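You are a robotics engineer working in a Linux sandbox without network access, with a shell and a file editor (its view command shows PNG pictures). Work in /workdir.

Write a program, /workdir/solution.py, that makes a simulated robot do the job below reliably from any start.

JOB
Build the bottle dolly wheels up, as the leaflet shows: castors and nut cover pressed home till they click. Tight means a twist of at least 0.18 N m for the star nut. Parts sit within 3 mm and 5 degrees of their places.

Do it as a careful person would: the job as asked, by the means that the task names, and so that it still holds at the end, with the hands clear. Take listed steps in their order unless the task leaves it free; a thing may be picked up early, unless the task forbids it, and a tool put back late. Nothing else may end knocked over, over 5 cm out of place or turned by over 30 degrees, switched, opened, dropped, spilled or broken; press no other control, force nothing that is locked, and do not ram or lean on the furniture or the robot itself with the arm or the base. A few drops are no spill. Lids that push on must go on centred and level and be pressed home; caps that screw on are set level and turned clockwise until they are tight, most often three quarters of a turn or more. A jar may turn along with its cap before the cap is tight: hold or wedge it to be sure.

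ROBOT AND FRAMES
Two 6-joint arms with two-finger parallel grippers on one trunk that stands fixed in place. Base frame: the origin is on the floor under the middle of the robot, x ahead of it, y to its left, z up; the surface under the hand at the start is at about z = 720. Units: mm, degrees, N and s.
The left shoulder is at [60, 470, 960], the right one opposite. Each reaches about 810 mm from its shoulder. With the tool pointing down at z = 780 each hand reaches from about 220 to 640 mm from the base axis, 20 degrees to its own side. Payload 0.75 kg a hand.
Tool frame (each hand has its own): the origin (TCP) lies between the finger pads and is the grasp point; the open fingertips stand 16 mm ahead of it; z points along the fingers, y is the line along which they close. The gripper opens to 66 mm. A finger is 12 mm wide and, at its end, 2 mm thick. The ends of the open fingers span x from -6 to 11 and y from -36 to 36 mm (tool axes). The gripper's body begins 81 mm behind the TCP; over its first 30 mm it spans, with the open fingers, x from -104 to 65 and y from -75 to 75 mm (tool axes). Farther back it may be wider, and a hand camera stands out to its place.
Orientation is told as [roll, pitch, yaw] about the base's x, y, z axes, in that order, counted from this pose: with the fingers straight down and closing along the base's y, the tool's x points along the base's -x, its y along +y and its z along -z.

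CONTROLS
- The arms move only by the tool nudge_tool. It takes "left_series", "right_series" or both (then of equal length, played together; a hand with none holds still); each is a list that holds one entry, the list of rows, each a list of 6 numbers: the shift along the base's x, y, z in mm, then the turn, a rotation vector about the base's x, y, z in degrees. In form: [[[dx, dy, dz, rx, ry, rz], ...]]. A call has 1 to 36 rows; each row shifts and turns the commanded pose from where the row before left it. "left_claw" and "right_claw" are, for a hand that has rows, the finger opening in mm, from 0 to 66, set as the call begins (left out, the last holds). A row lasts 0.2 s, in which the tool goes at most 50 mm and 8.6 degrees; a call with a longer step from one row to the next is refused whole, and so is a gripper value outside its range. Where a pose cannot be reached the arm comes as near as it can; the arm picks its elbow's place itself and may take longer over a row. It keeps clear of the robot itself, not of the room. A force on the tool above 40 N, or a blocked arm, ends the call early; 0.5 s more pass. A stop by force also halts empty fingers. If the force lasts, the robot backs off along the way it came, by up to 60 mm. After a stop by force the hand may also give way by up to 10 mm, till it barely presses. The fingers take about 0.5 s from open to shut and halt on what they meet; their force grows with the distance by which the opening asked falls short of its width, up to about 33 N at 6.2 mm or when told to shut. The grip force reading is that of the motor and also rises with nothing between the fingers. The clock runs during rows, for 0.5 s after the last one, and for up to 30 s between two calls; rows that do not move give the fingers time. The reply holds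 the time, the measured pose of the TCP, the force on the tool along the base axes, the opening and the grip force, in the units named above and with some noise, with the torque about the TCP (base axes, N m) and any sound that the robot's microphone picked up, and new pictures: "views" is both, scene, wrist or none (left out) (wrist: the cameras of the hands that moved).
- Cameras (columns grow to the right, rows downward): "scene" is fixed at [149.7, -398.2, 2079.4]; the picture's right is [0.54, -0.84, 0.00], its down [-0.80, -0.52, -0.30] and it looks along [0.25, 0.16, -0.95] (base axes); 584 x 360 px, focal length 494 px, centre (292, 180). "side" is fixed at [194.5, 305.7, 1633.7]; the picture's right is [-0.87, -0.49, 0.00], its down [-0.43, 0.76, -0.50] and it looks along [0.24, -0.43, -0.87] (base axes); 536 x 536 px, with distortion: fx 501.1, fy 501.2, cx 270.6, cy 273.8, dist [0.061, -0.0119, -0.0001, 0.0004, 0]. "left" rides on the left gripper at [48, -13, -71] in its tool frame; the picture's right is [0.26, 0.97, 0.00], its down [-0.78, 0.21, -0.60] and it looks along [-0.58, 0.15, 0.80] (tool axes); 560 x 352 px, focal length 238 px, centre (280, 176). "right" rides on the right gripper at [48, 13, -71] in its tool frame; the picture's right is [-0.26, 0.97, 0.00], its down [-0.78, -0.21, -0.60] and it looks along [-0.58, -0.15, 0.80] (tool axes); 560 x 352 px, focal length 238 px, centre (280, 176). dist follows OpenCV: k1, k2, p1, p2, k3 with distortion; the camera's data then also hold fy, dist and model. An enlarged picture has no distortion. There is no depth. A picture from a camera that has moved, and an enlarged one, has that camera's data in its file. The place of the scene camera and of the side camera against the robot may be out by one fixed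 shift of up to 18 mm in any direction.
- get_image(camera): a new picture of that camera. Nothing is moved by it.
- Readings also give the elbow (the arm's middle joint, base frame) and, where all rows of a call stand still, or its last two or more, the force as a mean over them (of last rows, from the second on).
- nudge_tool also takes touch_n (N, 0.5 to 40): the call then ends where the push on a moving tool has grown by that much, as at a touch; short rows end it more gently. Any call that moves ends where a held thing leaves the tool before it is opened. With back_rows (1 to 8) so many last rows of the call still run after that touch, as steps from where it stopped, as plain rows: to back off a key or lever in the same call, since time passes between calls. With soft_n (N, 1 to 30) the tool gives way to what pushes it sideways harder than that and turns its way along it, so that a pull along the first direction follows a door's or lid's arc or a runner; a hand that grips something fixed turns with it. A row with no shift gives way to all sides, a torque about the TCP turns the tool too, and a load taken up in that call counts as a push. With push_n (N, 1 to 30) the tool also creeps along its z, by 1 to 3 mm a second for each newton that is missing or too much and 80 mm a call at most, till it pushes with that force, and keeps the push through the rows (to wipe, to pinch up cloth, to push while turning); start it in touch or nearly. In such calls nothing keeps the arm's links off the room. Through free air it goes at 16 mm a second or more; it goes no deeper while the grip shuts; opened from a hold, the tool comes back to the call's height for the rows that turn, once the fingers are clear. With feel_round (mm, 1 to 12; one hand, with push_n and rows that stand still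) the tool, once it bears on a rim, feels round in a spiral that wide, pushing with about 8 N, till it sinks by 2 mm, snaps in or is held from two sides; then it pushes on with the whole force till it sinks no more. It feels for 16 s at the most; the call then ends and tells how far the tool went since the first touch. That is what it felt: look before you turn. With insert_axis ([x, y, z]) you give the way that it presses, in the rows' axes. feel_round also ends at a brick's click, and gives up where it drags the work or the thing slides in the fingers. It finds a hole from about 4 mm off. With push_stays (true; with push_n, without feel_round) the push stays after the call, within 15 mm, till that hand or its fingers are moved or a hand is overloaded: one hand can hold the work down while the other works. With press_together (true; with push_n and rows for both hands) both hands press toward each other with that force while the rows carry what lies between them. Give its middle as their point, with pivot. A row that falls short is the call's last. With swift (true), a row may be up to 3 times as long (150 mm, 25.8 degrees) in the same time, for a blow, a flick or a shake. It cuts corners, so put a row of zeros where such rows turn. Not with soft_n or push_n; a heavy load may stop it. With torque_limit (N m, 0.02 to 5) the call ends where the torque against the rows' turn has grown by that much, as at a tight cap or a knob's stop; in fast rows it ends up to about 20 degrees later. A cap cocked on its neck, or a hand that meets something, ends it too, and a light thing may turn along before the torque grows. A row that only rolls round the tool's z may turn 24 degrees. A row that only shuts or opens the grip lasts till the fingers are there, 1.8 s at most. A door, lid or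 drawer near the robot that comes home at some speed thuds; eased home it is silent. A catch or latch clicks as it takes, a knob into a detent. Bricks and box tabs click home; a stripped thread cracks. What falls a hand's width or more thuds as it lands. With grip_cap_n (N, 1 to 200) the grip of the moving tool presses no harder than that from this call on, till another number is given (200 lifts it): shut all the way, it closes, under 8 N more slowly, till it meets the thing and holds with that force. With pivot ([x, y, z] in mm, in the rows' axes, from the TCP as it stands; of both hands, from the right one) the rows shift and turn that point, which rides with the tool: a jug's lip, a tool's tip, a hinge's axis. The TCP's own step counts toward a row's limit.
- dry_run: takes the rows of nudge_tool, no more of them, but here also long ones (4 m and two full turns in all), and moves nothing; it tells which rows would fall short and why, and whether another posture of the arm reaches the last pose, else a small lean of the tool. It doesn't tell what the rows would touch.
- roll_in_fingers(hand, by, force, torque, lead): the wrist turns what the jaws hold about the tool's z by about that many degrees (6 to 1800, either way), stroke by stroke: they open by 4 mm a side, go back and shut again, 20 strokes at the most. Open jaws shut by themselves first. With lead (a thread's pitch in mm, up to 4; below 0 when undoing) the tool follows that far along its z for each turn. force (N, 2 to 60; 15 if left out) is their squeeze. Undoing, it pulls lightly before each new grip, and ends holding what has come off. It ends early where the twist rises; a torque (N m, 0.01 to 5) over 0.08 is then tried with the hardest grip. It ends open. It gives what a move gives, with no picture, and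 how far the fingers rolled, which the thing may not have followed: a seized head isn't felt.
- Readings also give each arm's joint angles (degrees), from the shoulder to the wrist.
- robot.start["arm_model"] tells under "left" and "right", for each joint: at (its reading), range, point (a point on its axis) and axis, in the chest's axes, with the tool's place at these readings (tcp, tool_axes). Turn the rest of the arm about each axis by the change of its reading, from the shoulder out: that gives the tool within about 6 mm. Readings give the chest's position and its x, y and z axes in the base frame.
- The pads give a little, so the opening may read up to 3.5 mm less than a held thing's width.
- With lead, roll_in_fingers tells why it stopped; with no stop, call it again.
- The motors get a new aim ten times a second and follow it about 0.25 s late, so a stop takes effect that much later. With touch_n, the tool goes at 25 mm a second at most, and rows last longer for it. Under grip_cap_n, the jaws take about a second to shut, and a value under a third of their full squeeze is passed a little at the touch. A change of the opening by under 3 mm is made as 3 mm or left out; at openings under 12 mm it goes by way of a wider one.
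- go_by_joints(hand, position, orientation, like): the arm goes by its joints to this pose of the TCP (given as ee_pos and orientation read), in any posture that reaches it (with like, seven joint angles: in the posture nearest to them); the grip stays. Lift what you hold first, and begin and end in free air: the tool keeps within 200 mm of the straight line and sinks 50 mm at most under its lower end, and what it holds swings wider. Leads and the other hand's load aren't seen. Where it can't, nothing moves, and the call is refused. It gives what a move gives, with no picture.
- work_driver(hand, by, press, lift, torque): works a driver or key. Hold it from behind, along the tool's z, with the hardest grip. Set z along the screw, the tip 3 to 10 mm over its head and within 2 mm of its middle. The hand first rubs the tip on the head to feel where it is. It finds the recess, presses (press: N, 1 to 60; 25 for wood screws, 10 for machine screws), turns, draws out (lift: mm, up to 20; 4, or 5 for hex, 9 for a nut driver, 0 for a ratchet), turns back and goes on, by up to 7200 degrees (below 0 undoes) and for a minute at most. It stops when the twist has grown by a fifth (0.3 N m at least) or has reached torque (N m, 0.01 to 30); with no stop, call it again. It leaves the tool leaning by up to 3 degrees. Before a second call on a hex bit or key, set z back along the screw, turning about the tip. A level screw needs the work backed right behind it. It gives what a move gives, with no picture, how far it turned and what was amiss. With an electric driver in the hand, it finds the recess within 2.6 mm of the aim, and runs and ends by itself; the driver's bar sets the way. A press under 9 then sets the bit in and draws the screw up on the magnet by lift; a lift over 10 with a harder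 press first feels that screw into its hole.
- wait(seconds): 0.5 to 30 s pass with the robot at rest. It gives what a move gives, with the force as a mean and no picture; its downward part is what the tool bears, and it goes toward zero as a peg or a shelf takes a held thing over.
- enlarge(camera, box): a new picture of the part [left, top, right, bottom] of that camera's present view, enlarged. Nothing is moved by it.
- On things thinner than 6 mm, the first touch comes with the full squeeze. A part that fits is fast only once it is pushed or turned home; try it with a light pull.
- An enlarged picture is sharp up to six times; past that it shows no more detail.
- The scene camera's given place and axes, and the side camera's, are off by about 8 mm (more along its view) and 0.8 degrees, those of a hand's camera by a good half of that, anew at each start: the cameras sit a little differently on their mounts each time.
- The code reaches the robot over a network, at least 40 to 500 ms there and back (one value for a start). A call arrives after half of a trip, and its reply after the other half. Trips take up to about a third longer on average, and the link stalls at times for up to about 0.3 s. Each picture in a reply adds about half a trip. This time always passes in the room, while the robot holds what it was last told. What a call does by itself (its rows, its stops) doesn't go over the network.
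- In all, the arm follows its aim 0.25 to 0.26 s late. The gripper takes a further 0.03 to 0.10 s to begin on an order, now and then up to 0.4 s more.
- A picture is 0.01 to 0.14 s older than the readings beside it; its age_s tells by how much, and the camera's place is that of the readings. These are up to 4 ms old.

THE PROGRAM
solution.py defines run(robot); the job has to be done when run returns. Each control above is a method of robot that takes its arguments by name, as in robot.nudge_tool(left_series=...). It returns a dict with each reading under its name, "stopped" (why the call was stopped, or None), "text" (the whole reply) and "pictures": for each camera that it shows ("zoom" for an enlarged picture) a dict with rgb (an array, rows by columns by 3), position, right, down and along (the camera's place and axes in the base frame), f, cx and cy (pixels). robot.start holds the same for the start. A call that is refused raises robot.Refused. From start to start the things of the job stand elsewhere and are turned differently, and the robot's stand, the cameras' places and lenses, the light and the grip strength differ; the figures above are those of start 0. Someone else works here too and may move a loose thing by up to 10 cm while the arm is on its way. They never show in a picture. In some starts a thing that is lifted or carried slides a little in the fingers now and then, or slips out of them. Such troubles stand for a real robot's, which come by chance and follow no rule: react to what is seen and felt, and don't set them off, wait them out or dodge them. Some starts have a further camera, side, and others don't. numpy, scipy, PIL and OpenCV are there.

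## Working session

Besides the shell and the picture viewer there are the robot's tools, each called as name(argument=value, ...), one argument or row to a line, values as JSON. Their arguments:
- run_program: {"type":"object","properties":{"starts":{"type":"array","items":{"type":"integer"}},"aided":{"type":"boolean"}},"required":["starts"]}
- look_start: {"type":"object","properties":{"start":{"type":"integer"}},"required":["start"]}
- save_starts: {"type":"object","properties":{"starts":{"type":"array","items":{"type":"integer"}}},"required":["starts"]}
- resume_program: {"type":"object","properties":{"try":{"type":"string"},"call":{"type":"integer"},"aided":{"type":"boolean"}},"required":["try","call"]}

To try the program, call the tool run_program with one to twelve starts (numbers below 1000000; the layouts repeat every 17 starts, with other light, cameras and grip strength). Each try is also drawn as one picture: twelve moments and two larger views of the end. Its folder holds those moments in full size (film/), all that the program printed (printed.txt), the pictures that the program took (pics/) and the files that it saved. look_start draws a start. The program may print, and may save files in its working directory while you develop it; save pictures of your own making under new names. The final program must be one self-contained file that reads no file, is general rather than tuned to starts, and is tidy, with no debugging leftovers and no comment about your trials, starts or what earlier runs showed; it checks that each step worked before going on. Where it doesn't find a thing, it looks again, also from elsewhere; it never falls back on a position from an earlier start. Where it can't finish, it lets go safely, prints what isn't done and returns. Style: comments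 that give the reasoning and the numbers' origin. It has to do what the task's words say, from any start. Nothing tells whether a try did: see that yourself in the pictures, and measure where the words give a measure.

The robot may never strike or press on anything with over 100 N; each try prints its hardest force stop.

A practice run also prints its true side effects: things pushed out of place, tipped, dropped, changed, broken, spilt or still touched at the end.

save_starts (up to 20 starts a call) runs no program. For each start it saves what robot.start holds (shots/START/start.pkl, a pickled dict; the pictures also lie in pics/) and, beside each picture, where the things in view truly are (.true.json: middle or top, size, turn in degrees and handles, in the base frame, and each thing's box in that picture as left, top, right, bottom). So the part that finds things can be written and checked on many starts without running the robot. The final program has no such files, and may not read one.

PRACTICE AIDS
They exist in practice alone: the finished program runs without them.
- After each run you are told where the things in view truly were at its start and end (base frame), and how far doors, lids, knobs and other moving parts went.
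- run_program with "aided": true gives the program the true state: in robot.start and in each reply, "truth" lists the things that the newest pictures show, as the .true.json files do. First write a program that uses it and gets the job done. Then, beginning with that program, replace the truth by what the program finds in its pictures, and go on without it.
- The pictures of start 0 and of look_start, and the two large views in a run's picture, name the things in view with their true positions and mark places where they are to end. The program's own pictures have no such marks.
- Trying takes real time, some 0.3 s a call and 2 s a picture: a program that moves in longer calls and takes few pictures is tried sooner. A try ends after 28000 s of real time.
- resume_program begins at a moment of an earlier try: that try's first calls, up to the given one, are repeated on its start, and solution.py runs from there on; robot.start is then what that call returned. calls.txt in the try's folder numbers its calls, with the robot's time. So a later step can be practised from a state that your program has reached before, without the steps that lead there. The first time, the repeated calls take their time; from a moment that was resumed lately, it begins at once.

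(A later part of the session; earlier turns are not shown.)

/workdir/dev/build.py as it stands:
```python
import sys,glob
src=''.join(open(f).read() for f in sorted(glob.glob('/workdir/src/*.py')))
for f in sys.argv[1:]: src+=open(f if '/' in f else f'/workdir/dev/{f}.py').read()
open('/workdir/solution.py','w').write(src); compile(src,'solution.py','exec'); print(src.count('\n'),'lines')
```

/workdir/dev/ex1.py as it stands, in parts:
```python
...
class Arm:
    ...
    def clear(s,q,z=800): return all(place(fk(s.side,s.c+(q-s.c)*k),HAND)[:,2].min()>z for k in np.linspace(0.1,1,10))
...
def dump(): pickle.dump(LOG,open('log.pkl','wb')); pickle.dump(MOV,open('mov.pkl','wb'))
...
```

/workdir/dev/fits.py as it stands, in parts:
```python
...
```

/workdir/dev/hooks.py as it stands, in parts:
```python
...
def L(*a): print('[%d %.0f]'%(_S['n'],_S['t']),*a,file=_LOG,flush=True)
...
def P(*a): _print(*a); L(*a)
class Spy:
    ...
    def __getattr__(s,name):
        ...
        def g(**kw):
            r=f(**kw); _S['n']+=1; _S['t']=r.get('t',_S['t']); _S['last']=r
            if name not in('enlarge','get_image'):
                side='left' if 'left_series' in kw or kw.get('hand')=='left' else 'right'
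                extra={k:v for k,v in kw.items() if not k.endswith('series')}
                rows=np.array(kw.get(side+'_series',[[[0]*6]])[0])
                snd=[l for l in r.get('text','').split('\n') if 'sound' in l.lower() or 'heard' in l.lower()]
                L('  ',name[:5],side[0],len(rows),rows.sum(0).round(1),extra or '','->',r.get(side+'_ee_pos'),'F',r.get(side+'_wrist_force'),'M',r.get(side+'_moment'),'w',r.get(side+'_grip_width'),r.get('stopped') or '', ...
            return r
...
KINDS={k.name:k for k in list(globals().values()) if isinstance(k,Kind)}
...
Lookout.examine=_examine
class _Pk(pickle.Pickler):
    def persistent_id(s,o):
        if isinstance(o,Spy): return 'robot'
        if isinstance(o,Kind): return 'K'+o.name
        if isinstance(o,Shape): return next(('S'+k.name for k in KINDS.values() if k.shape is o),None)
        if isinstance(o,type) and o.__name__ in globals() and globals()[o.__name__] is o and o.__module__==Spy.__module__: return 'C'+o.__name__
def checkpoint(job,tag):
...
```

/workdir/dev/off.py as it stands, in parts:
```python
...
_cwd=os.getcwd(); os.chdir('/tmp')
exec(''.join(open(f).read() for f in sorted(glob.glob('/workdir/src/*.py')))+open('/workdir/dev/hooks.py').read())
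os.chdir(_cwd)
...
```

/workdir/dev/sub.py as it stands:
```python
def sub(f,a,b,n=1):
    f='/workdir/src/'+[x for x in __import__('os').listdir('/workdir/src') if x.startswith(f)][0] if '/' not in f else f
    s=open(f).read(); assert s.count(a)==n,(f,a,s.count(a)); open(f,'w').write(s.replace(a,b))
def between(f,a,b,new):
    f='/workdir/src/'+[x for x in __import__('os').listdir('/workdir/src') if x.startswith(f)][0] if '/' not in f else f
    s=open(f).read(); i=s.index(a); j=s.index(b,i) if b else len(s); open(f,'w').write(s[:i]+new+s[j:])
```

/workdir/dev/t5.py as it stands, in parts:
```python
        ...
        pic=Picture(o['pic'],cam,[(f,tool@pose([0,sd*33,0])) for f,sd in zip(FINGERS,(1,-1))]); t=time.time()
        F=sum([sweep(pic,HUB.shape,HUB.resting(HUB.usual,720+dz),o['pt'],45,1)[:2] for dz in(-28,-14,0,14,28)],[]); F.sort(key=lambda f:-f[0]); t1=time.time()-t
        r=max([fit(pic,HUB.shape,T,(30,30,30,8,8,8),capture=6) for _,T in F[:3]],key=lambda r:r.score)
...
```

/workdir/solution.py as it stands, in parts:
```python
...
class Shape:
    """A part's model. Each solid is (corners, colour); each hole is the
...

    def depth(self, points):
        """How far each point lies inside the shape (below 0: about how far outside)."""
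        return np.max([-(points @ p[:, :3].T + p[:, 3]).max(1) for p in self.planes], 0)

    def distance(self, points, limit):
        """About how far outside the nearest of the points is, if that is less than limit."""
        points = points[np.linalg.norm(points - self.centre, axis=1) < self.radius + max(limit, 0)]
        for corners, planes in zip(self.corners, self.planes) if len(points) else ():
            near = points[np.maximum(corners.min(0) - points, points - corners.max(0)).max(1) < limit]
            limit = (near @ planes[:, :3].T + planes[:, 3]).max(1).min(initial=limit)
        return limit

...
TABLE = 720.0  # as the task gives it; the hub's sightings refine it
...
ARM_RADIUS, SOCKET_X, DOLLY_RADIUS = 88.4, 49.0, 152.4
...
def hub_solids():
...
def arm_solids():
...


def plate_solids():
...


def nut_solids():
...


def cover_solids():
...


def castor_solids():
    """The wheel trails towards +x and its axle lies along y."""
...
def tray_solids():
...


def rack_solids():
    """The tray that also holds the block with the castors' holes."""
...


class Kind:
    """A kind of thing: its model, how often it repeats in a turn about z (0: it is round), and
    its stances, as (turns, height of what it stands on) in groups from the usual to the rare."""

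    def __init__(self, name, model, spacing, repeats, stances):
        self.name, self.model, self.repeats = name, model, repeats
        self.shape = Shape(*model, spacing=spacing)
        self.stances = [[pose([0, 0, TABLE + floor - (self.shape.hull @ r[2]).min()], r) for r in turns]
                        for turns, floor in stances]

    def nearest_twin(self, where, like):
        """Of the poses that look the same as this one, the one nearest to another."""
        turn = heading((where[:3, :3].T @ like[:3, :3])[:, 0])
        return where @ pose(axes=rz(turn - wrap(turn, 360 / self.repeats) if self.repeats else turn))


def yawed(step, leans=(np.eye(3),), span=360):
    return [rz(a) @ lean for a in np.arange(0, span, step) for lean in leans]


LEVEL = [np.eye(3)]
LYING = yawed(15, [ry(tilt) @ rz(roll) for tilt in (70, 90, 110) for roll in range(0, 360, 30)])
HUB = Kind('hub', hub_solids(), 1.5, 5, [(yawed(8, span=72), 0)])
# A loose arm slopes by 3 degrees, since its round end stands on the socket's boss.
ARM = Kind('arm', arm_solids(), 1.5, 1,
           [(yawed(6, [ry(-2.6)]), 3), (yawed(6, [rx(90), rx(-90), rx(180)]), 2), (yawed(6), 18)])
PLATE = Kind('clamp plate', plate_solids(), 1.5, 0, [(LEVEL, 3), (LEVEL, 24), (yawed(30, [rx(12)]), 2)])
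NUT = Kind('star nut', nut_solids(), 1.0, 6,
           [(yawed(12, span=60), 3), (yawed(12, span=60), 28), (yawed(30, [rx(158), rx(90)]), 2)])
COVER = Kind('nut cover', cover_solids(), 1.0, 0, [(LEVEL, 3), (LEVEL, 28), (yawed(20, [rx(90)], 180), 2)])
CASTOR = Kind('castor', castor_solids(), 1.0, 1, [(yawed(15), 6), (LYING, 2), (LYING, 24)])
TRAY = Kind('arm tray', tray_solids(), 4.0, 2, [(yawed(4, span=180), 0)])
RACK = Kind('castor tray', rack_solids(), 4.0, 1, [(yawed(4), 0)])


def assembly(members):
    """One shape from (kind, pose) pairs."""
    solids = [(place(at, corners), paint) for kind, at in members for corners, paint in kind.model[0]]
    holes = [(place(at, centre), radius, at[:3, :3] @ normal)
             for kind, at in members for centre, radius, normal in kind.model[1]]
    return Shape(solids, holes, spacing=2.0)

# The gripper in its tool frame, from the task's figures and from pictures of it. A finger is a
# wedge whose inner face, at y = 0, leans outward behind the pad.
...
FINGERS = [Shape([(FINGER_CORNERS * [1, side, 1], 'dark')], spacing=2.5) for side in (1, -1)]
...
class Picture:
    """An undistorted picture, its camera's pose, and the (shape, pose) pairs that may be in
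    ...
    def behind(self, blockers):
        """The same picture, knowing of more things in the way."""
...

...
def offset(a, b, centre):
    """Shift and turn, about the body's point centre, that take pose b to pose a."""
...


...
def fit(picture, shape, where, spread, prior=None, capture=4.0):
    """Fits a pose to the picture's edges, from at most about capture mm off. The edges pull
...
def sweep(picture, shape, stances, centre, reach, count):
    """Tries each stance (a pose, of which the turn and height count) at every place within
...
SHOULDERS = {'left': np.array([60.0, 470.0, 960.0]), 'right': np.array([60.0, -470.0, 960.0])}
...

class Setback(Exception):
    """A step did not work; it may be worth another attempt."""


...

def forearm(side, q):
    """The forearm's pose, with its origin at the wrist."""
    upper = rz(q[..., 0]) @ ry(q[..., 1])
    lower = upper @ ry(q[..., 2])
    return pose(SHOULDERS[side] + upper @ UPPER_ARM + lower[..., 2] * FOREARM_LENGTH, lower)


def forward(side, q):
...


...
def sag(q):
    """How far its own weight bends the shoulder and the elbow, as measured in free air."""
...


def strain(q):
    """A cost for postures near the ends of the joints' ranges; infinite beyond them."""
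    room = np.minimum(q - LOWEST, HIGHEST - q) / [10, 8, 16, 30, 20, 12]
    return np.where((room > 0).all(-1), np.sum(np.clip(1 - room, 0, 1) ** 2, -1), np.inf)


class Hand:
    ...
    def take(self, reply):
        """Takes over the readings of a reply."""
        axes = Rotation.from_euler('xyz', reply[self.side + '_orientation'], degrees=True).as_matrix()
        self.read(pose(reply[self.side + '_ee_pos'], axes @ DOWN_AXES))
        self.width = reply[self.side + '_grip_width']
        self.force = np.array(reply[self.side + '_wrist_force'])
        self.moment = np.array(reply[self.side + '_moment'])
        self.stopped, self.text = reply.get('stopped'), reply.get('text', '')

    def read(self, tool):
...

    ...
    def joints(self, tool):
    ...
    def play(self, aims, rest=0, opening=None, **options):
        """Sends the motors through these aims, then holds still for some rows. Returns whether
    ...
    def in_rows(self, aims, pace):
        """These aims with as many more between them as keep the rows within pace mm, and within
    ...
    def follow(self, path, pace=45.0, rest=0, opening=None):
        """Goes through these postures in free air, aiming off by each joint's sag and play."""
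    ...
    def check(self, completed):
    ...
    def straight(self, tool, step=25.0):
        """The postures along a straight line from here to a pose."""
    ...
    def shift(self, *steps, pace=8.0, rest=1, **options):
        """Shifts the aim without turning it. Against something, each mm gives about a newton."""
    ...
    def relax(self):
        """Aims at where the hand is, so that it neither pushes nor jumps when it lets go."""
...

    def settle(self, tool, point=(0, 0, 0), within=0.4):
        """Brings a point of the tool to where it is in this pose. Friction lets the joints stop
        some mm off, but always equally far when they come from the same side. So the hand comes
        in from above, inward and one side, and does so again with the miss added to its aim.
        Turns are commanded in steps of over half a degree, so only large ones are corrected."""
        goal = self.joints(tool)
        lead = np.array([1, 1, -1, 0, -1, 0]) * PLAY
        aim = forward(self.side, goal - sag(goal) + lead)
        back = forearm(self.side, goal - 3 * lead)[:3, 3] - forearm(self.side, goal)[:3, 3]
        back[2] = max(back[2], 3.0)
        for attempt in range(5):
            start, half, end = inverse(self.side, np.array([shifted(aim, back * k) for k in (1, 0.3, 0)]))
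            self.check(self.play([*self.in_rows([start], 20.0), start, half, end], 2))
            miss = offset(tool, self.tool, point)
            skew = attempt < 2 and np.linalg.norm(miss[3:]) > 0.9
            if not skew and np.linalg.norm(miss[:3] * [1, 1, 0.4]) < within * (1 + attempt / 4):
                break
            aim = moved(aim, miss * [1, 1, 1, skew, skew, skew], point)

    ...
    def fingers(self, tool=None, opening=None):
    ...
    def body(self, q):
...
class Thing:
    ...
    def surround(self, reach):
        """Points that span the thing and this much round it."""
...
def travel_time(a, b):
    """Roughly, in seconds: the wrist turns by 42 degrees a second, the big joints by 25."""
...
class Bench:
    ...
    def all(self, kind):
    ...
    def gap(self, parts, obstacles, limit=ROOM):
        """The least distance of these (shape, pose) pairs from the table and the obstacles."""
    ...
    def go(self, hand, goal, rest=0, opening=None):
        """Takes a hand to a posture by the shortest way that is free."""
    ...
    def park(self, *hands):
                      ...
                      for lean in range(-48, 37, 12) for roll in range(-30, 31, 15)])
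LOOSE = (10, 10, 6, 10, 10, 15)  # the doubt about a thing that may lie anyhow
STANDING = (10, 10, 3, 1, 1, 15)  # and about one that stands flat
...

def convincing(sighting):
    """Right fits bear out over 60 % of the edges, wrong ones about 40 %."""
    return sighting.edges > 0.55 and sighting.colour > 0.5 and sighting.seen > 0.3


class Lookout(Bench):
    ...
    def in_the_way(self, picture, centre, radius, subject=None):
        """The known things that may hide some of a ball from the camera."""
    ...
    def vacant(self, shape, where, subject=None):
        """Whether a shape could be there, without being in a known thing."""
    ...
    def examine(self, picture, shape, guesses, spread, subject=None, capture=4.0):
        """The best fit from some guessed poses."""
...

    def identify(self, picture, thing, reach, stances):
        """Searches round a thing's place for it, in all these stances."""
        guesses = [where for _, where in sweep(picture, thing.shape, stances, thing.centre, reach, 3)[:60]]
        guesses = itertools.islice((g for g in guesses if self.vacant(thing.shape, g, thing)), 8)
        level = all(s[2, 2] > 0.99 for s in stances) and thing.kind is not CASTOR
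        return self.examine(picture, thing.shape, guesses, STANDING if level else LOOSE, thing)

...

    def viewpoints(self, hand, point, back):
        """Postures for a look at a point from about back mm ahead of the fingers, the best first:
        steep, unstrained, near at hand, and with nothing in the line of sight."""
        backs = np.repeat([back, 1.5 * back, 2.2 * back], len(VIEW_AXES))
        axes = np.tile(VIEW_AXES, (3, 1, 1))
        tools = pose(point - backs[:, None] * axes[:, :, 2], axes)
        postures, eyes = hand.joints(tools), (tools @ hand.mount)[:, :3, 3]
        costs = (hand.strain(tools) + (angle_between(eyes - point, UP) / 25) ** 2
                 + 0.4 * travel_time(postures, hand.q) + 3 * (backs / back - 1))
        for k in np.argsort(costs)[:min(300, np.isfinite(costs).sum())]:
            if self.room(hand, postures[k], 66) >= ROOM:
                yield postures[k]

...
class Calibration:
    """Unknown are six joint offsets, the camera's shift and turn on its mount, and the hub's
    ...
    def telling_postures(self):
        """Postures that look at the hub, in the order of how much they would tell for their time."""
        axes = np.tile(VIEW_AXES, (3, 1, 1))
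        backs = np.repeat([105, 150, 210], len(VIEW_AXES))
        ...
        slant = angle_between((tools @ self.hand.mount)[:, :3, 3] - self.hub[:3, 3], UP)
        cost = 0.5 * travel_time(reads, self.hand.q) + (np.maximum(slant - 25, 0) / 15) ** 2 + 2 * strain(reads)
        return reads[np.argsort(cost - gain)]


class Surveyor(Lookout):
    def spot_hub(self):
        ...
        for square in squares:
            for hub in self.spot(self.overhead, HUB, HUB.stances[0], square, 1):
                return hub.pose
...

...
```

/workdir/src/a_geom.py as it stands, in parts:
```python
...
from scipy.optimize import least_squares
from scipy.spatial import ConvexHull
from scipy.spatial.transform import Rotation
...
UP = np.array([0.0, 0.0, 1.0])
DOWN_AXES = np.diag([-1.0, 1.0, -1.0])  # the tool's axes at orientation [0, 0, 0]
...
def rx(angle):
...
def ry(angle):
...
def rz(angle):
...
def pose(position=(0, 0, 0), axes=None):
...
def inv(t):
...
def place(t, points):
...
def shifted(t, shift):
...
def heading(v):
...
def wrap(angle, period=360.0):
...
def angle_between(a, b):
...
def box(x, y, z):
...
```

View /workdir/view/a.png

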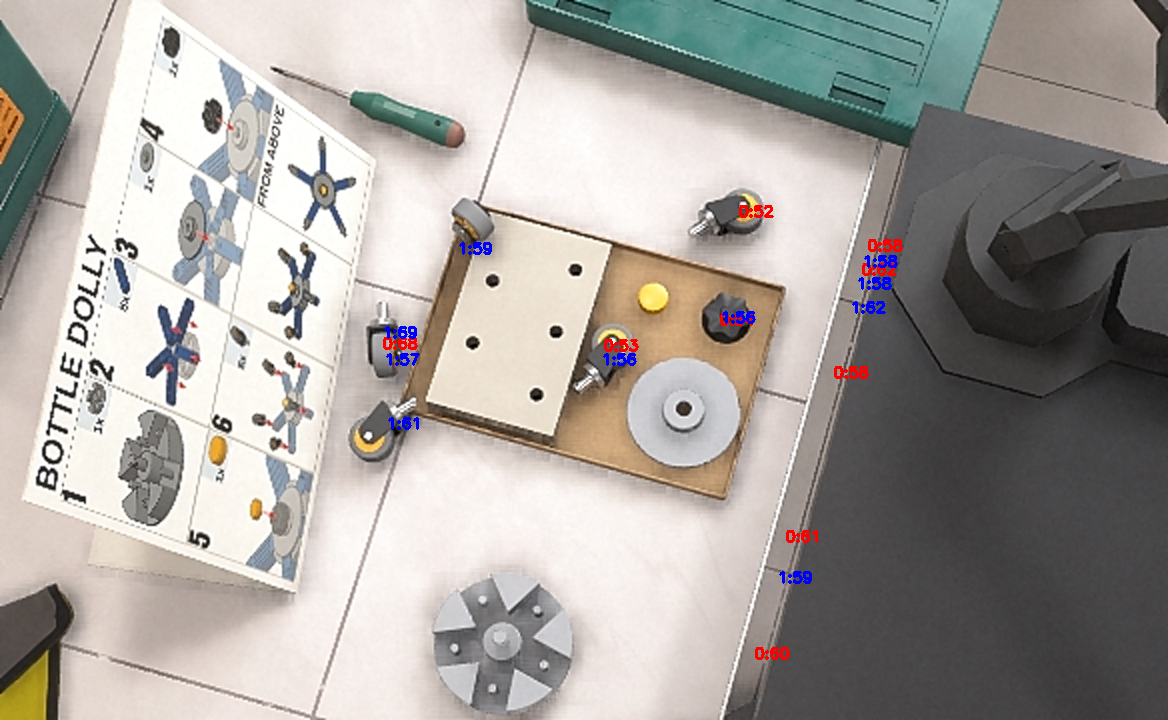

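```bash
cd /workdir; python3 - <<'E'
exec(open('/workdir/dev/sub.py').read())
between('c','class Kind:','# The gripper in its tool','''class Kind:
    """A kind of thing: its model, how often it repeats in a turn about z (0: it is round), and
    its usual and its rare stances, each as groups of (turns, height of what it stands on)."""

    def __init__(self, name, model, spacing, repeats, usual, rare=()):
        self.name, self.model, self.repeats = name, model, repeats
        self.shape = Shape(*model, spacing=spacing)
        self.usual, self.rare = ([pose([0, 0, TABLE + floor - (self.shape.hull @ r[2]).min()], r)
                                  for turns, floor in groups for r in turns] for groups in (usual, rare))

    def nearest_twin(self, where, like):
        """Of the poses that look the same as this one, the one nearest to another."""
        turn = heading((where[:3, :3].T @ like[:3, :3])[:, 0])
        return where @ pose(axes=rz(turn - wrap(turn, 360 / self.repeats) if self.repeats else turn))


def yawed(step, leans=(np.eye(3),), span=360):
    return [rz(a) @ lean for a in np.arange(0, span, step) for lean in leans]


LEVEL = [np.eye(3)]
LYING = yawed(15, [ry(tilt) @ rz(roll) for tilt in (70, 90, 110) for roll in range(0, 360, 30)])
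HUB = Kind('hub', hub_solids(), 1.5, 5, [(yawed(8, span=72), 0)])
# A loose arm slopes by nearly 3 degrees, since its round end stands on the socket's boss.
ARM = Kind('arm', arm_solids(), 1.5, 1, [(yawed(6, [ry(-2.6)]), 3)],
           [(yawed(6, [rx(90), rx(-90), rx(180)]), 2), (yawed(6), 20), (yawed(6, [ry(12), ry(-14)]), 0)])
PLATE = Kind('clamp plate', plate_solids(), 1.5, 0, [(LEVEL, 4)], [(LEVEL, 26), (yawed(30, [rx(12)]), 2)])
NUT = Kind('star nut', nut_solids(), 1.0, 6, [(yawed(12, span=60), 4)],
           [(yawed(12, span=60), 28), (yawed(30, [rx(158), rx(90)]), 2)])
COVER = Kind('nut cover', cover_solids(), 1.0, 0, [(LEVEL, 4)], [(LEVEL, 28), (yawed(20, [rx(90)], 180), 2)])
CASTOR = Kind('castor', castor_solids(), 1.0, 1, [(yawed(15), 6), (LYING, 2)], [(LYING, 24)])
TRAY = Kind('arm tray', tray_solids(), 4.0, 2, [(yawed(4, span=180), 0)])
RACK = Kind('castor tray', rack_solids(), 4.0, 1, [(yawed(4), 0)])


def assembly(members):
    """The kind of thing that (kind, pose) pairs make together."""
    solids = [(place(at, corners), paint) for kind, at in members for corners, paint in kind.model[0]]
    holes = [(place(at, centre), radius, at[:3, :3] @ normal)
             for kind, at in members for centre, radius, normal in kind.model[1]]
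    return Kind('dolly', (solids, holes), 2.0, 1, [(yawed(3), 0)])


''')
between('b','    def depth(self','    def distance','''    def depth(self, points, least=-4.0):
        """How far each point lies inside the shape; below 0, down to least, about how far outside."""
        depth = np.full(len(points), least)
        for corners, planes in zip(self.corners, self.planes):
            near = np.maximum(corners.min(0) - points, points - corners.max(0)).max(1) < -least
            depth[near] = np.maximum(depth[near], -(points[near] @ planes[:, :3].T + planes[:, 3]).max(1))
        return depth

''')
sub('h','HUB.stances[0]','HUB.usual',2)
sub('h','0.5 * travel_time(reads','0.25 * travel_time(reads')
between('g','LOOSE = (','def convincing','''# Doubts about a pose, along and about the base's axes: of a thing that may lie anyhow, of one that
# stands flat, and of one that stands flat and is seen from too far to tell its height.
LOOSE, STANDING, DISTANT = (10, 10, 6, 10, 10, 15), (10, 10, 3, 1, 1, 15), (10, 10, 0.3, 0.05, 0.05, 15)
# Squares (x, y, reach) that cover the table as far as the hands can get.
FIELD = [(x, y, 135) for y in (-530, -260, 10, 280) for x in (340, 610)]


''')
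between('g','    def identify(','    def viewpoints','''    def doubt(self, picture, kind, stances):
        if kind is CASTOR or any(s[2, 2] < 0.99 for s in stances):
            return LOOSE
        return DISTANT if picture.pose is self.scene else STANDING

    def identify(self, picture, thing, reach, stances):
        """Searches round a thing's place for it, in all these stances."""
        guesses = []
        for _, where in sweep(picture, thing.shape, stances, thing.centre, reach, 3)[:200]:
            apart = (offset(where, guess, thing.shape.centre) for guess in guesses)
            if (len(guesses) < 8 and all(np.linalg.norm(a / [6, 6, 6, 20, 20, 20]) > 1 for a in apart)
                    and self.vacant(thing.shape, where, thing)):
                guesses.append(where)
        return self.examine(picture, thing.shape, guesses, self.doubt(picture, thing.kind, stances), thing)

    def spot(self, eye, kind, stances, square, wanted):
        """Up to so many new things of a kind in a square (x, y, reach), in pictures from an eye.
        A wide picture only proposes places; a close picture of each decides."""
        centre, reach = np.array([*square[:2], TABLE + 20]), square[2]
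        around = reach + kind.shape.radius
        picture = eye(centre + box((-around, around), (-around, around), (0,)))
        found, tried = [], []
        few = stances if len(stances) < 200 else stances[:24] + stances[24::5]
        for score, where in sweep(picture, kind.shape, few, centre, reach, wanted + 3):
            thing = Thing(kind, where)
            if score < 0.4 or len(found) == wanted or len(tried) == wanted + 3:
                break
            if (thing.centre[0] > 205 and all(np.linalg.norm(thing.centre - t) > 25 for t in tried)
                    and self.vacant(kind.shape, where)):
                tried.append(thing.centre)
                sighting = self.identify(eye(thing.surround(30)), thing, 25, stances)
                if convincing(sighting):
                    thing.pose = sighting.pose
                    found.append(thing)
                    self.things.append(thing)
        return found

    def locate(self, hand, thing, thorough=False):
        """Corrects a thing's pose from where the hand is, and returns whether it was found. It
        is expected at its last place, but someone may have moved it by up to 10 cm."""
        kind, picture = thing.kind, hand.picture(thing.surround(15))
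        spread = LOOSE if thing.tilt > 5 else self.doubt(picture, kind, kind.usual)
        best = self.examine(picture, thing.shape, [thing.pose], spread, thing)
        for reach in (20, 110):
            if convincing(best) and not (thorough and reach == 20):
                break
            picture = picture if reach == 20 else hand.picture(thing.surround(reach))
            stances = kind.usual + kind.rare * (thorough and reach == 20)
            best = max(best, self.identify(picture, thing, reach, stances), key=lambda s: s.score)
        if convincing(best):
            thing.pose = kind.nearest_twin(best.pose, thing.pose)
        return convincing(best)

    def locate_neighbours(self, hand, thing):
        """Corrects the poses of what the fingers have to miss when they go for a thing."""
        picture = hand.picture(thing.surround(70))
        for other in self.things:
            if other is not thing and other.shape.distance(place(inv(other.pose), [thing.centre]), 70) < 70:
                tray = other.kind in (TRAY, RACK)
                view = picture.behind(self.in_the_way(picture, other.centre, other.shape.radius, other))
                sighting = fit(view, other.shape, other.pose, (3, 3, 1, 0.2, 0.2, 1) if tray else (3,) * 6)
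                if convincing(sighting) or tray and sighting.edges > 0.5 and sighting.seen > 0.15:
                    other.pose = sighting.pose

    def inspect(self, hand, thing, thorough=False):
        """Goes to look at a thing, if need be from two sides, and returns whether it was found."""
        first = None
        for _ in range(2):
            self.view(hand, thing.centre, 60 + 0.7 * thing.shape.radius, first)
            if self.locate(hand, thing, thorough):
                self.locate_neighbours(hand, thing)
                return True
            first = hand.q
        return False

    def nearer_hand(self, point):
        return self.left if point[1] > 0 else self.right

    def search(self, kind, wanted, likely):
        """Looks for things of a kind till so many are known: in the likely squares and then all
        over the table, with the scene camera and then with the hands' cameras."""
        everywhere = sorted(FIELD, key=lambda square: np.hypot(*np.subtract(square[:2], likely[0][:2])))
        for by_hand, squares, stances in ((False, likely, kind.usual), (True, likely, kind.usual + kind.rare),
                                          (False, everywhere, kind.usual + kind.rare),
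                                          (True, everywhere, kind.usual + kind.rare)):
            for square in squares:
                missing = wanted - len(self.all(kind))
                if missing <= 0:
                    return
                hand = self.nearer_hand(square)
                if by_hand:
                    self.park(self.other(hand))
                    try:
                        self.view(hand, np.array([*square[:2], TABLE]), 220)
                    except Setback:
                        continue
                else:
                    self.park(self.left, self.right)
                self.spot(hand.picture if by_hand else self.overhead, kind, stances, square, missing)
        if len(self.all(kind)) < wanted:
            raise Setback(f'a {kind.name} is nowhere in sight')

''')
sub('e',"""        self.stopped, self.text = reply.get('stopped'), reply.get('text', '')
""","""        self.stopped, self.text = reply.get('stopped'), reply.get('text', '')
""")
sub('e','''def strain(q):''','''def bend(side, q, force):
    """How far beyond a posture the joints must aim for the tool to push with a force there."""
    levers = (forward(side, q + 0.01 * np.eye(6)) - forward(side, q))[:, :3, 3] / np.radians(0.01)
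    return np.degrees(levers @ force / 1000 / STIFFNESS)


def strain(q):''')
sub('e','''

class Setback''','''STIFFNESS = np.array([60, 265, 227, 10, 37, 10])  # N m per radian


class Setback''')
sub('e','''    def settle(''','''    def press(self, tool, *forces):
        """Pushes with each force in turn, at a pose where something holds the tool back. Aiming
        the tool deeper would also tilt it, as the shoulder gives more than the wrist; so each
        joint aims ahead by its own share."""
        q = self.joints(tool)
        aims = [q - sag(q) + bend(self.side, q, force) for force in forces]
        return self.play(self.in_rows(aims, 6.0), 2)

    def settle(''')
E
cat > src/i_handle.py <<'E'


# ---------------------------------------------------------------------------------------------
# Picking up and putting down.
# ---------------------------------------------------------------------------------------------

class Grips:
    """Ways to hold a part: the tool's poses in the part's frame and what each costs, with the
    part's width between the fingers and their opening on the way there."""

    def __init__(self, girth, opening, choices):
        self.girth, self.opening = girth, opening
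        self.tools, self.costs = (np.array(column) for column in zip(*choices))


def from_above(point, turn, lean=0, roll=0):
    """With lean below 0 the fingers point away from the camera's side."""
    return pose(point, rz(turn) @ ry(lean) @ rx(roll) @ DOWN_AXES)


def by_the_middle(height, turns, leans):
    return [(from_above((0, 0, height + abs(lean) / 12), turn, lean), (lean / 15) ** 2)
            for turn in turns for lean in leans]


# The fingertips stand 16 mm ahead of the tool's point; the heights leave them about 2 mm clear.
BY_STUD = Grips(13, 40, by_the_middle(45, range(0, 360, 15), range(-40, 41, 8)))
BY_BOSS = Grips(37.4, 56, by_the_middle(22, range(0, 360, 15), (-10, -5, 0, 5, 10)))
BY_HOLLOWS = Grips(38, 60, by_the_middle(20, range(0, 360, 60), (0,)))
BY_RIM = Grips(28, 48, by_the_middle(18, range(0, 360, 15), (0,)))
BY_SIDES = Grips(30, 44, [(from_above((x, 0, 23), 180, lean), (lean / 20) ** 2 + abs(x - 5) / 40)
                          for x in (5, 20) for lean in range(-30, 11, 5)])
# Leaning across an arm holds it by its edges, which will do for carrying it.
ANYHOW = Grips(30, 48, [(from_above((x, 0, 23 + 0.3 * abs(roll)), turn, lean, roll),
                         (lean / 25) ** 2 + (roll / 10) ** 2 + abs(x) / 25)
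                        for x in (-25, 0, 25) for turn in (0, 180) for lean in range(-40, 41, 10)
                        for roll in range(-30, 31, 6)])
BY_EARS = Grips(27.8, 48, [(from_above((4, 0, 43), turn, lean), (lean / 15) ** 2)
                           for turn in (0, 180) for lean in range(-40, 41, 5)])


def backed(tool, distance):
    return tool @ pose([0, 0, -distance])


class Handler(Surveyor):
    def clear_at(self, hand, tool, openings, ignore=(), extra=()):
        """The room for the gripper at a pose and on its way in."""
        obstacles = self.obstacles(hand, ignore) + list(extra)
        return min(self.gap(hand.fingers(backed(tool, back), opening) + hand.body(hand.joints(backed(tool, back))),
                            obstacles, 6) for back, opening in itertools.product((0, 15, 35), openings))

    def choose(self, hand, thing, grips, targets=None):
        """The best of these grips on a thing, and the best of the targets (poses for the thing)
        with it, as (cost, tool in the thing's frame, target); None if there is none."""
        tools = thing.pose @ grips.tools
        costs = (grips.costs + hand.strain(tools) + hand.strain(backed(tools, 55))
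                 + 0.1 * travel_time(hand.joints(tools), hand.q) + (angle_between(tools[:, :3, 2], -UP) / 45) ** 4)
        if targets is not None:
            ends = np.array(targets)[None] @ grips.tools[:, None]
            later = (hand.strain(ends) + hand.strain(shifted(ends, 50 * UP))
                     + 0.1 * travel_time(hand.joints(ends), hand.joints(tools)[:, None]))
            costs = costs + later.min(1)
        best = None
        for k in np.argsort(costs)[:min(150, np.isfinite(costs).sum())]:
            if best and costs[k] > best[0]:
                break
            room = min(self.clear_at(hand, tools[k], [grips.opening]),
                       self.clear_at(hand, tools[k], [grips.girth], [thing]))
            target = None
            if room > 1 and targets is not None:
                usable = np.argsort(later[k])[:min(6, np.isfinite(later[k]).sum())]
                target = next((targets[j] for j in usable
                               if self.clear_at(hand, ends[k, j], [grips.girth + 12], [thing]) > 1), None)
                room = -1 if target is None else room
            cost = costs[k] + (4 - min(room, 4)) ** 2 / 3
            if room > 1 and (best is None or cost < best[0]):
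                best = cost, grips.tools[k], target
        return best

    def reach_for(self, hand, thing, grips, grip):
        """Brings the open fingers round a thing, after a last look at it from just before."""
        skin = place(inv(grip), thing.shape.skin)
        mouth = 20 - skin[(np.abs(skin[:, :2]) < [14, 40]).all(1), 2].min()
        self.go(hand, hand.joints(backed(thing.pose @ grip, max(55, mouth + 10))), 2, grips.opening)
        before = thing.pose
        if not self.locate(hand, thing):
            raise Lost(thing)
        if np.linalg.norm(offset(thing.pose, before, grip[:3, 3]) / [6, 6, 6, 8, 8, 8]) > 1:
            raise Setback(f'the {thing.kind.name} was not where it had been')
        tool = thing.pose @ grip
        hand.follow(hand.straight(backed(tool, mouth + 4)), pace=20)
        hand.settle(backed(tool, mouth), within=0.9)
        hand.check(hand.shift(tool[:3, 3] - hand.tool[:3, 3]))
        miss = tool[:3, 3] - hand.tool[:3, 3]
        if np.linalg.norm(miss) > 5:
            hand.shift(-tool[:3, 2] * mouth)
            raise Setback(f'the fingers did not get round the {thing.kind.name}')
        if abs(miss @ tool[:3, 2]) > 1.2:
            hand.check(hand.shift(tool[:3, 2] * (miss @ tool[:3, 2])))

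    def close_on(self, hand, thing, grips):
        hand.grip(0)
        if not -5 < hand.width - grips.girth < 6:
            hand.grip(grips.opening)
            hand.shift(-hand.tool[:3, 2] * 40)
            raise Setback(f'the fingers did not get hold of the {thing.kind.name}')
        hand.load, hand.hold, hand.girth = thing, inv(hand.tool) @ thing.pose, hand.width
        hand.relax()

    def measure_hold(self, hand):
        """Finds how the load sits in the fingers, which shift it as they close and may let it slide."""
        thing, picture = hand.load, hand.picture(hand.load.surround(6))
        sighting = self.examine(picture, thing.shape, [thing.pose], (3, 3, 3, 4, 4, 4), thing, 3)
        if convincing(sighting):
            thing.pose = sighting.pose
            hand.hold = inv(hand.tool) @ thing.pose
        return convincing(sighting)

    def pick(self, hand, thing, grips, grip, lift=45):
        self.reach_for(hand, thing, grips, grip)
        self.close_on(hand, thing, grips)
        hand.follow(hand.straight(shifted(hand.tool, lift * UP), 8), pace=10, rest=1)
        self.measure_hold(hand)

    def let_go(self, hand, back=45):
        hand.relax()
        opening, hand.load = hand.girth + 16, None
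        hand.grip(opening)
        hand.follow(hand.straight(backed(hand.tool, back), 10), pace=15)

    def put_down(self, hand, target):
        """Sets the load on the table or a tray."""
        self.go(hand, hand.joints(shifted(target, 30 * UP) @ inv(hand.hold)))
        hand.follow(hand.straight(shifted(target, 8 * UP) @ inv(hand.hold)), pace=12)
        hand.settle(shifted(target, 5 * UP) @ inv(hand.hold), within=1.5)
        hand.check(hand.shift(UP * (target[2, 3] - hand.load.pose[2, 3] - 3), pace=3))
        thing = hand.load
        self.let_go(hand)
        thing.pose = pose([*thing.pose[:2, 3], target[2, 3]], target[:3, :3])
E
python3 - <<'E'
exec(open('/workdir/dev/sub.py').read())
sub('e','''def forearm(''','''class Lost(Setback):
    """A thing is not to be seen near its last place."""

    def __init__(self, thing):
        super().__init__(f'the {thing.kind.name} is no longer at its place')
        self.thing = thing


def forearm(''')
sub('/workdir/dev/hooks.py',"if isinstance(o,Kind): return","if isinstance(o,Kind) and o.name in KINDS: return")
sub('/workdir/dev/hooks.py',"            if name not in('enlarge','get_image'):","            _S['z']=_S.get('z',0)+(name=='enlarge')\n            if name not in('enlarge','get_image'):")
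sub('/workdir/dev/hooks.py',"class _Pk(","""_pi=Picture.__init__
def _pinit(self,data,camera,blockers=()):
    _pi(self,data,camera,blockers); self.call=_S['n']
    with open('cams.pkl','ab') as f: pickle.dump((_S['n'],_S.get('z',0),camera,[(FINGERS.index(s),w) for s,w in blockers if s in FINGERS]),f)
Picture.__init__=_pinit
_ca=Calibration.add
def _cadd(self,*a):
    _ca(self,*a)
    if len(self.reads)>=9: L('cal',self.guess,'sd',np.sqrt(np.diag(self.covariance)),'misfit %.2f'%self.misfit)
Calibration.add=_cadd
class _Pk(""")
E
cat > src/j_job.py <<'E'


# ---------------------------------------------------------------------------------------------
# The job, in the leaflet's order.
# ---------------------------------------------------------------------------------------------

SLOTS = [pose(axes=rz(72 * k)) @ pose([ARM_RADIUS, 0, 0]) for k in range(5)]
PARTS = {ARM: 5, PLATE: 1, NUT: 1, COVER: 1, CASTOR: 5}


class Job(Handler):
    def __init__(self, robot):
        super().__init__(robot)
        self.members = [(HUB, pose())]
        self.vacated = []  # places in the tray that arms have left

    @property
    def dolly(self):
        return next(thing for thing in self.things if thing.kind.name in ('hub', 'dolly'))

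    def mounted(self, kind):
        return [at for member, at in self.members if member is kind]

    def take_stock(self):
        """Finds whatever is not yet known, or has been lost."""
        self.search(RACK, 1, [(430, -380, 170)])
        self.search(TRAY, 1, [(430, 230, 170)])
        rack, tray = self.all(RACK)[0], self.all(TRAY)[0]
        for kind, count in PARTS.items():
            if kind is CASTOR:  # fallen castors have rolled round the block
                likely = [(*place(rack.pose, (x, y, 0))[:2], 115) for x in (160, -60) for y in (110, -110)]
            else:
                likely = [(*(tray if kind is ARM else rack).centre[:2], 140)]
            self.search(kind, count - len(self.mounted(kind)), likely)
        # The leaflet stands behind the castor tray and whatever lies beyond it.
        far = max(place(inv(rack.pose) @ t.pose, t.shape.hull)[:, 0].max() for t in [rack] + self.all(CASTOR))
        self.wall, self.floor = rack.pose @ pose([far + 12, 60, 0]), TABLE

    def best_spot(self):
        """Where to build: the right hand must reach the middle upright, to press and turn there;
        the dolly must be free to turn; and the nearer to the left hand the better."""
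        hub = self.dolly.pose[:3, 3]
        spots = box(np.arange(250, 620, 5), np.arange(-220, 150, 5), (TABLE,))
        # The table's edge is not seen, but it is no farther off than the trays' near corners.
        edge = min(place(t.pose, t.shape.hull)[:, 0].min() for t in self.all(TRAY) + self.all(RACK))
        room = np.min([cKDTree(place(t.pose, t.shape.skin)[:, :2]).query(spots[:, :2])[0]
                       for t in self.things if t is not self.dolly], 0) - DOLLY_RADIUS
        right, left = (np.linalg.norm((spots - SHOULDERS[side])[:, :2], axis=1) for side in ('right', 'left'))
        front = max(edge - 10, 235) + ARM_RADIUS + SOCKET_X
        shortfalls = [30 - room, right - 555, front - spots[:, 0], spots[:, 0] - max(hub[0], front) - 10]
        return spots[np.argmin(left + sum(np.maximum(s, 0) ** 2 for s in shortfalls) / 4)]

    def site_hub(self):
        hand, hub, spot = self.right, self.dolly, self.best_spot()
        if np.linalg.norm(spot - hub.pose[:3, 3]) < 12:
            return
        targets = [pose(spot, rz(turn) @ hub.pose[:3, :3]) for turn in range(-60, 61, 15)]
        _, grip, target = self.choose(hand, hub, BY_STUD, targets)
        self.pick(hand, hub, BY_STUD, grip, 30)
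        self.put_down(hand, target)
        if not self.inspect(hand, hub):
            raise Lost(hub)
E
sed -i 's/from scipy.spatial import ConvexHull/from scipy.spatial import ConvexHull, cKDTree/' src/a_geom.py
cat > dev/m1.py <<'E'

def run(robot):
    robot=Spy(robot); b=Job(robot); t0=time.time()
    def tr(f,*a):
        t0=time.time()
        for _ in range(3):
            try: f(*a); break
            except Setback as e: P('setback',e)
        P(f.__name__,_S['t'],'%.0fs'%(time.time()-t0)); checkpoint(b,f.__name__)
    tr(b.calibrate,b.right)
    tr(b.take_stock)
    def insp():
        for c in b.all(CASTOR): P(b.inspect(b.right,c,True),c.centre,c.tilt)
    tr(insp)
    P(b.best_spot())
    tr(b.site_hub)
    tr(b.calibrate,b.left)
    P(b.left.base,b.dolly.centre)
E
python3 dev/build.py hooks m1;  cd /tmp && time python3 -c "exec(open('/workdir/solution.py').read())"
```

```text
1554 lines
real	0m1.284s
user	0m1.236s
sys	0m0.209s
```

run_program(
  starts=[3],
  aided=true,
)

```text
start 3: the program ran to its end; ended at 161 s after 118 calls; force stops 0; side effects: none; picture: runs/013_start3/film.png
truly, at the start (base frame, mm): dolly hub middle [405.0, -58.0, 745.0], turned 77.0 degrees; dolly arm middle [285.0, 234.0, 736.0], turned -86.0 degrees; dolly arm middle [341.0, 238.0, 736.0], turned -86.0 degrees; dolly arm middle [397.0, 242.0, 736.0], turned -86.0 degrees; dolly arm middle [452.0, 247.0, 736.0], turned -86.0 degrees; dolly arm middle [508.0, 251.0, 736.0], turned -86.0 degrees; clamp plate middle [309.0, -308.0, 731.0], turned -8.0 degrees; star nut middle [295.0, -405.0, 734.0], turned -90.0 degrees; nut cover middle [365.0, -405.0, 729.0], turned -90.0 degrees; castor middle [394.0, -324.0, 738.0], turned -34.0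 degrees; castor middle [593.0, -304.0, 735.0], turned 114.0 degrees; castor middle [328.0, -495.0, 734.0], turned 141.0 degrees; castor middle [563.0, -226.0, 736.0], turned 137.0 degrees; castor middle [541.0, -418.0, 755.0], turned 154.0 degrees; first castor wheel middle [387.0, -347.0, 738.0], turned to 0.0 degrees (shut 0.0, open 360.0); castor tray middle [405.0, -345.0, 732.0], turned -90.0 degrees
truly, at the end (base frame, mm): dolly hub middle [378.0, -40.0, 745.0], turned 77.0 degrees; dolly arm middle [285.0, 234.0, 736.0], turned -86.0 degrees; dolly arm middle [341.0, 238.0, 736.0], turned -86.0 degrees; dolly arm middle [397.0, 242.0, 736.0], turned -86.0 degrees; dolly arm middle [452.0, 247.0, 736.0], turned -86.0 degrees; dolly arm middle [508.0, 251.0, 736.0], turned -86.0 degrees; clamp plate middle [309.0, -308.0, 731.0], turned -8.0 degrees; star nut middle [295.0, -405.0, 734.0], turned -90.0 degrees; nut cover middle [365.0, -405.0, 729.0], turned -90.0 degrees; castor middle [394.0, -324.0, 738.0], turned -34.0 degrees; castor middle [593.0, -304.0, 735.0], turned 114.0 degrees; castor middle [328.0, -495.0, 734.0], turned 141.0 degrees; castor middle [563.0, -226.0, 736.0], turned 137.0 degrees; castor middle [541.0, -418.0, 755.0], turned 154.0 degrees; third castor wheel middle [308.0, -507.0, 734.0], turned to -4.2 degrees (shut 0.0, open 360.0); cabinet top panel middle [334.0, -865.0, 740.0], turned -94.0 degrees
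truly, parts that move: first castor wheel turns from 0 (shut) to 360 (open) degrees: 0 at the start, 0 to 0 on the way, 0 at the end; third castor wheel turns from 0 (shut) to 360 (open) degrees: -4.2 at the start, -4.2 to -4.2 on the way, -4.2 at the end; fourth castor wheel turns from 0 (shut) to 360 (open) degrees: 3.1 at the start, 3.1 to 3.1 on the way, 3.1 at the end; second castor wheel turns from 0 (shut) to 360 (open) degrees: 23.4 at the start, 23.4 to 23.4 on the way, 23.4 at the end; fifth castor wheel turns from 0 (shut) to 360 (open) degrees: -0.4 at the start, -0.4 to -0.4 on the way, -0.4 at the end
calibrate 49.0 45s
take_stock 49.0 34s
True [ 585.99 -299.31  739.5 ] 95.43123966216092
True [ 576.23 -285.64  754.65] 12.7481162104096
True [ 558.75 -218.95  736.53] 94.6073844020913
True [ 531.04 -416.88  763.52] 7.0353166776735065
True [ 390.01 -333.34  739.01] 90.33215143823806
insp 84.0 25s
[370. -45. 720.]
site_hub 109.3 27s
calibrate 160.5 50s
[ 0.46  4.64 -0.  ] [373.98 -41.41 745.18]
```

```bash
cd /workdir; R=$(ls -d runs/* | tail -1); grep -v nudge $R/dev.log | grep -v 'fit.* hub' | cut -c1-250; python3 dev/fits.py '' 'range(12,72)' 7
```

```text
[22 46] cal [  0.11   0.09   0.14   0.44   1.56  -2.58  -1.11   2.78   6.81  -0.12  -0.07  -0.17 397.16 -56.09 718.3   23.61] sd [ 2.45  0.08  0.06  0.02  0.04  0.5   0.48  0.3   0.31  0.05  0.3   0.39 17.68 14.39  0.55  2.46] misfit 0.65
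[25 49] calibrate 49.0 45s
[25 49] CHECKPOINT calibrate 25
[27 49] fit#12 tray e0.66 c0.64 s1.00 [ 399.9 -343.5  731.9] yaw -0.1 tilt 0.0 px/mm 1.0
[29 49] fit#13 tray e0.79 c0.63 s1.00 [390.6 242.6 725.4] yaw 3.9 tilt 0.0 px/mm 1.0
[31 49] fit#14 arm e0.93 c0.97 s0.90 [450.  243.9 735. ] yaw -86.0 tilt 2.6 px/mm 1.7
[32 49] fit#15 arm e0.93 c0.97 s0.90 [505.5 247.7 735. ] yaw -86.0 tilt 2.6 px/mm 1.7
[33 49] fit#16 arm e0.81 c0.98 s0.89 [339.1 236.4 735. ] yaw -86.0 tilt 2.6 px/mm 1.7
[34 49] fit#17 arm e0.91 c0.98 s0.90 [394.5 240.2 735. ] yaw -86.0 tilt 2.6 px/mm 1.7
[35 49] fit#18 arm e0.92 c0.99 s0.92 [283.2 232.6 735. ] yaw -86.0 tilt 2.6 px/mm 1.7
[37 49] fit#19 plate e0.68 c0.98 s0.80 [ 303.9 -307.1  731.4] yaw 1.8 tilt 0.0 px/mm 1.9
[39 49] fit#20 nut e0.73 c0.76 s0.89 [ 290.  -404.1  734.5] yaw -0.2 tilt 0.0 px/mm 1.9
[41 49] fit#21 cover e0.69 c0.81 s0.71 [ 359.3 -402.8  729.2] yaw 3.2 tilt 0.0 px/mm 1.9
[43 49] fit#22 castor e0.81 c0.77 s1.00 [ 584.  -297.   740.2] yaw 111.6 tilt 93.6 px/mm 1.9
[44 49] fit#23 castor e0.72 c0.65 s1.00 [ 573.6 -277.8  757.8] yaw 109.4 tilt 2.6 px/mm 2.0
[45 49] fit#24 castor e0.82 c0.74 s1.00 [ 556.9 -217.1  737.3] yaw 137.3 tilt 93.6 px/mm 2.0
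[46 49] fit#25 castor e0.49 c0.67 s0.59 [ 563.6 -266.1  736.9] yaw -43.3 tilt 73.7 px/mm 1.9
[47 49] fit#26 castor e0.42 c0.71 s1.00 [ 551.2 -205.6  762.7] yaw 108.3 tilt 4.9 px/mm 2.0
[48 49] fit#27 castor e0.49 c0.42 s0.99 [ 536.6 -254.6  763.6] yaw -86.9 tilt 14.5 px/mm 2.0
[50 49] fit#28 castor e0.85 c0.77 s0.98 [ 530.4 -415.3  759.8] yaw 153.7 tilt 7.3 px/mm 1.9
[51 49] fit#29 castor e0.45 c0.51 s1.00 [ 594.6 -498.6  752.3] yaw 100.8 tilt 83.1 px/mm 1.9
[52 49] fit#30 castor e0.47 c0.47 s1.00 [ 625.8 -509.8  737.1] yaw -31.8 tilt 58.2 px/mm 1.9
[53 49] fit#31 castor e0.57 c0.47 s0.60 [ 539.9 -405.3  745.3] yaw 152.4 tilt 99.7 px/mm 1.9
[54 49] fit#32 castor e0.38 c0.48 s1.00 [ 672.3 -403.3  745.6] yaw -78.4 tilt 127.7 px/mm 1.9
[56 49] fit#33 castor e0.81 c0.61 s0.96 [ 389.9 -332.8  736.7] yaw -34.2 tilt 89.6 px/mm 1.9
[56 49] take_stock 49.0 34s
[56 49] CHECKPOINT take_stock 56
[58 70] fit#34 castor e0.75 c0.95 s0.63 [ 586.  -299.3  739.5] yaw 121.2 tilt 95.6 px/mm 3.6
[58 70] fit#35 castor e0.75 c0.95 s0.64 [ 586.  -299.3  739.5] yaw 120.2 tilt 95.4 px/mm 3.6
[59 70] True [ 585.99 -299.31  739.5 ] 95.43123966216092
[61 72] fit#36 castor e0.41 c0.64 s1.00 [ 577.5 -281.9  763.5] yaw 115.7 tilt 7.4 px/mm 3.8
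[61 72] fit#37 castor e0.40 c0.63 s0.95 [ 577.  -287.7  749.2] yaw -64.4 tilt 12.4 px/mm 3.4
[62 72] fit#38 castor e0.59 c0.73 s0.97 [ 576.2 -285.6  754.7] yaw -67.9 tilt 12.7 px/mm 1.6
[63 72] True [ 576.23 -285.64  754.65] 12.7481162104096
[65 78] fit#39 castor e0.79 c0.94 s1.00 [ 558.7 -218.9  736.5] yaw 136.7 tilt 94.8 px/mm 3.2
[65 78] fit#40 castor e0.79 c0.94 s1.00 [ 558.7 -218.9  736.5] yaw 136.7 tilt 94.6 px/mm 3.2
[66 78] True [ 558.75 -218.95  736.53] 94.6073844020913
[68 81] fit#41 castor e0.79 c0.85 s1.00 [ 531.  -416.9  763.5] yaw 154.2 tilt 7.0 px/mm 4.2
[68 81] fit#42 castor e0.71 c0.78 s1.00 [ 533.3 -417.9  764. ] yaw -24.7 tilt 12.7 px/mm 4.2
[69 81] True [ 531.04 -416.88  763.52] 7.0353166776735065
[71 84] fit#43 castor e0.77 c0.95 s0.99 [ 390.  -333.3  739. ] yaw -34.4 tilt 90.3 px/mm 3.5
[71 84] fit#44 castor e0.77 c0.95 s0.99 [ 390.  -333.3  739. ] yaw -34.4 tilt 90.3 px/mm 3.5
[72 84] True [ 390.01 -333.34  739.01] 90.33215143823806
[72 84] insp 84.0 25s
[72 84] CHECKPOINT insp 72
[72 84] [370. -45. 720.]
[93 109] site_hub 109.3 27s
[93 109] CHECKPOINT site_hub 93
[115 156] cal [  0.03  -0.32  -0.08  -2.21  -0.34  -2.12   2.82   0.06  -0.91   0.09  -0.16  -0.25 374.38 -45.53 720.04  22.46] sd [ 2.44  0.09  0.08  0.03  0.05  0.5   0.51  0.3   0.38  0.05  0.29  0.39 22.   13.39  0.64  2.45] misfit 0.68
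[118 160] calibrate 160.5 50s
[118 160] CHECKPOINT calibrate 118
[118 160] [ 0.46  4.64 -0.  ] [373.98 -41.41 745.18]
/workdir/runs/013_start3 47
```

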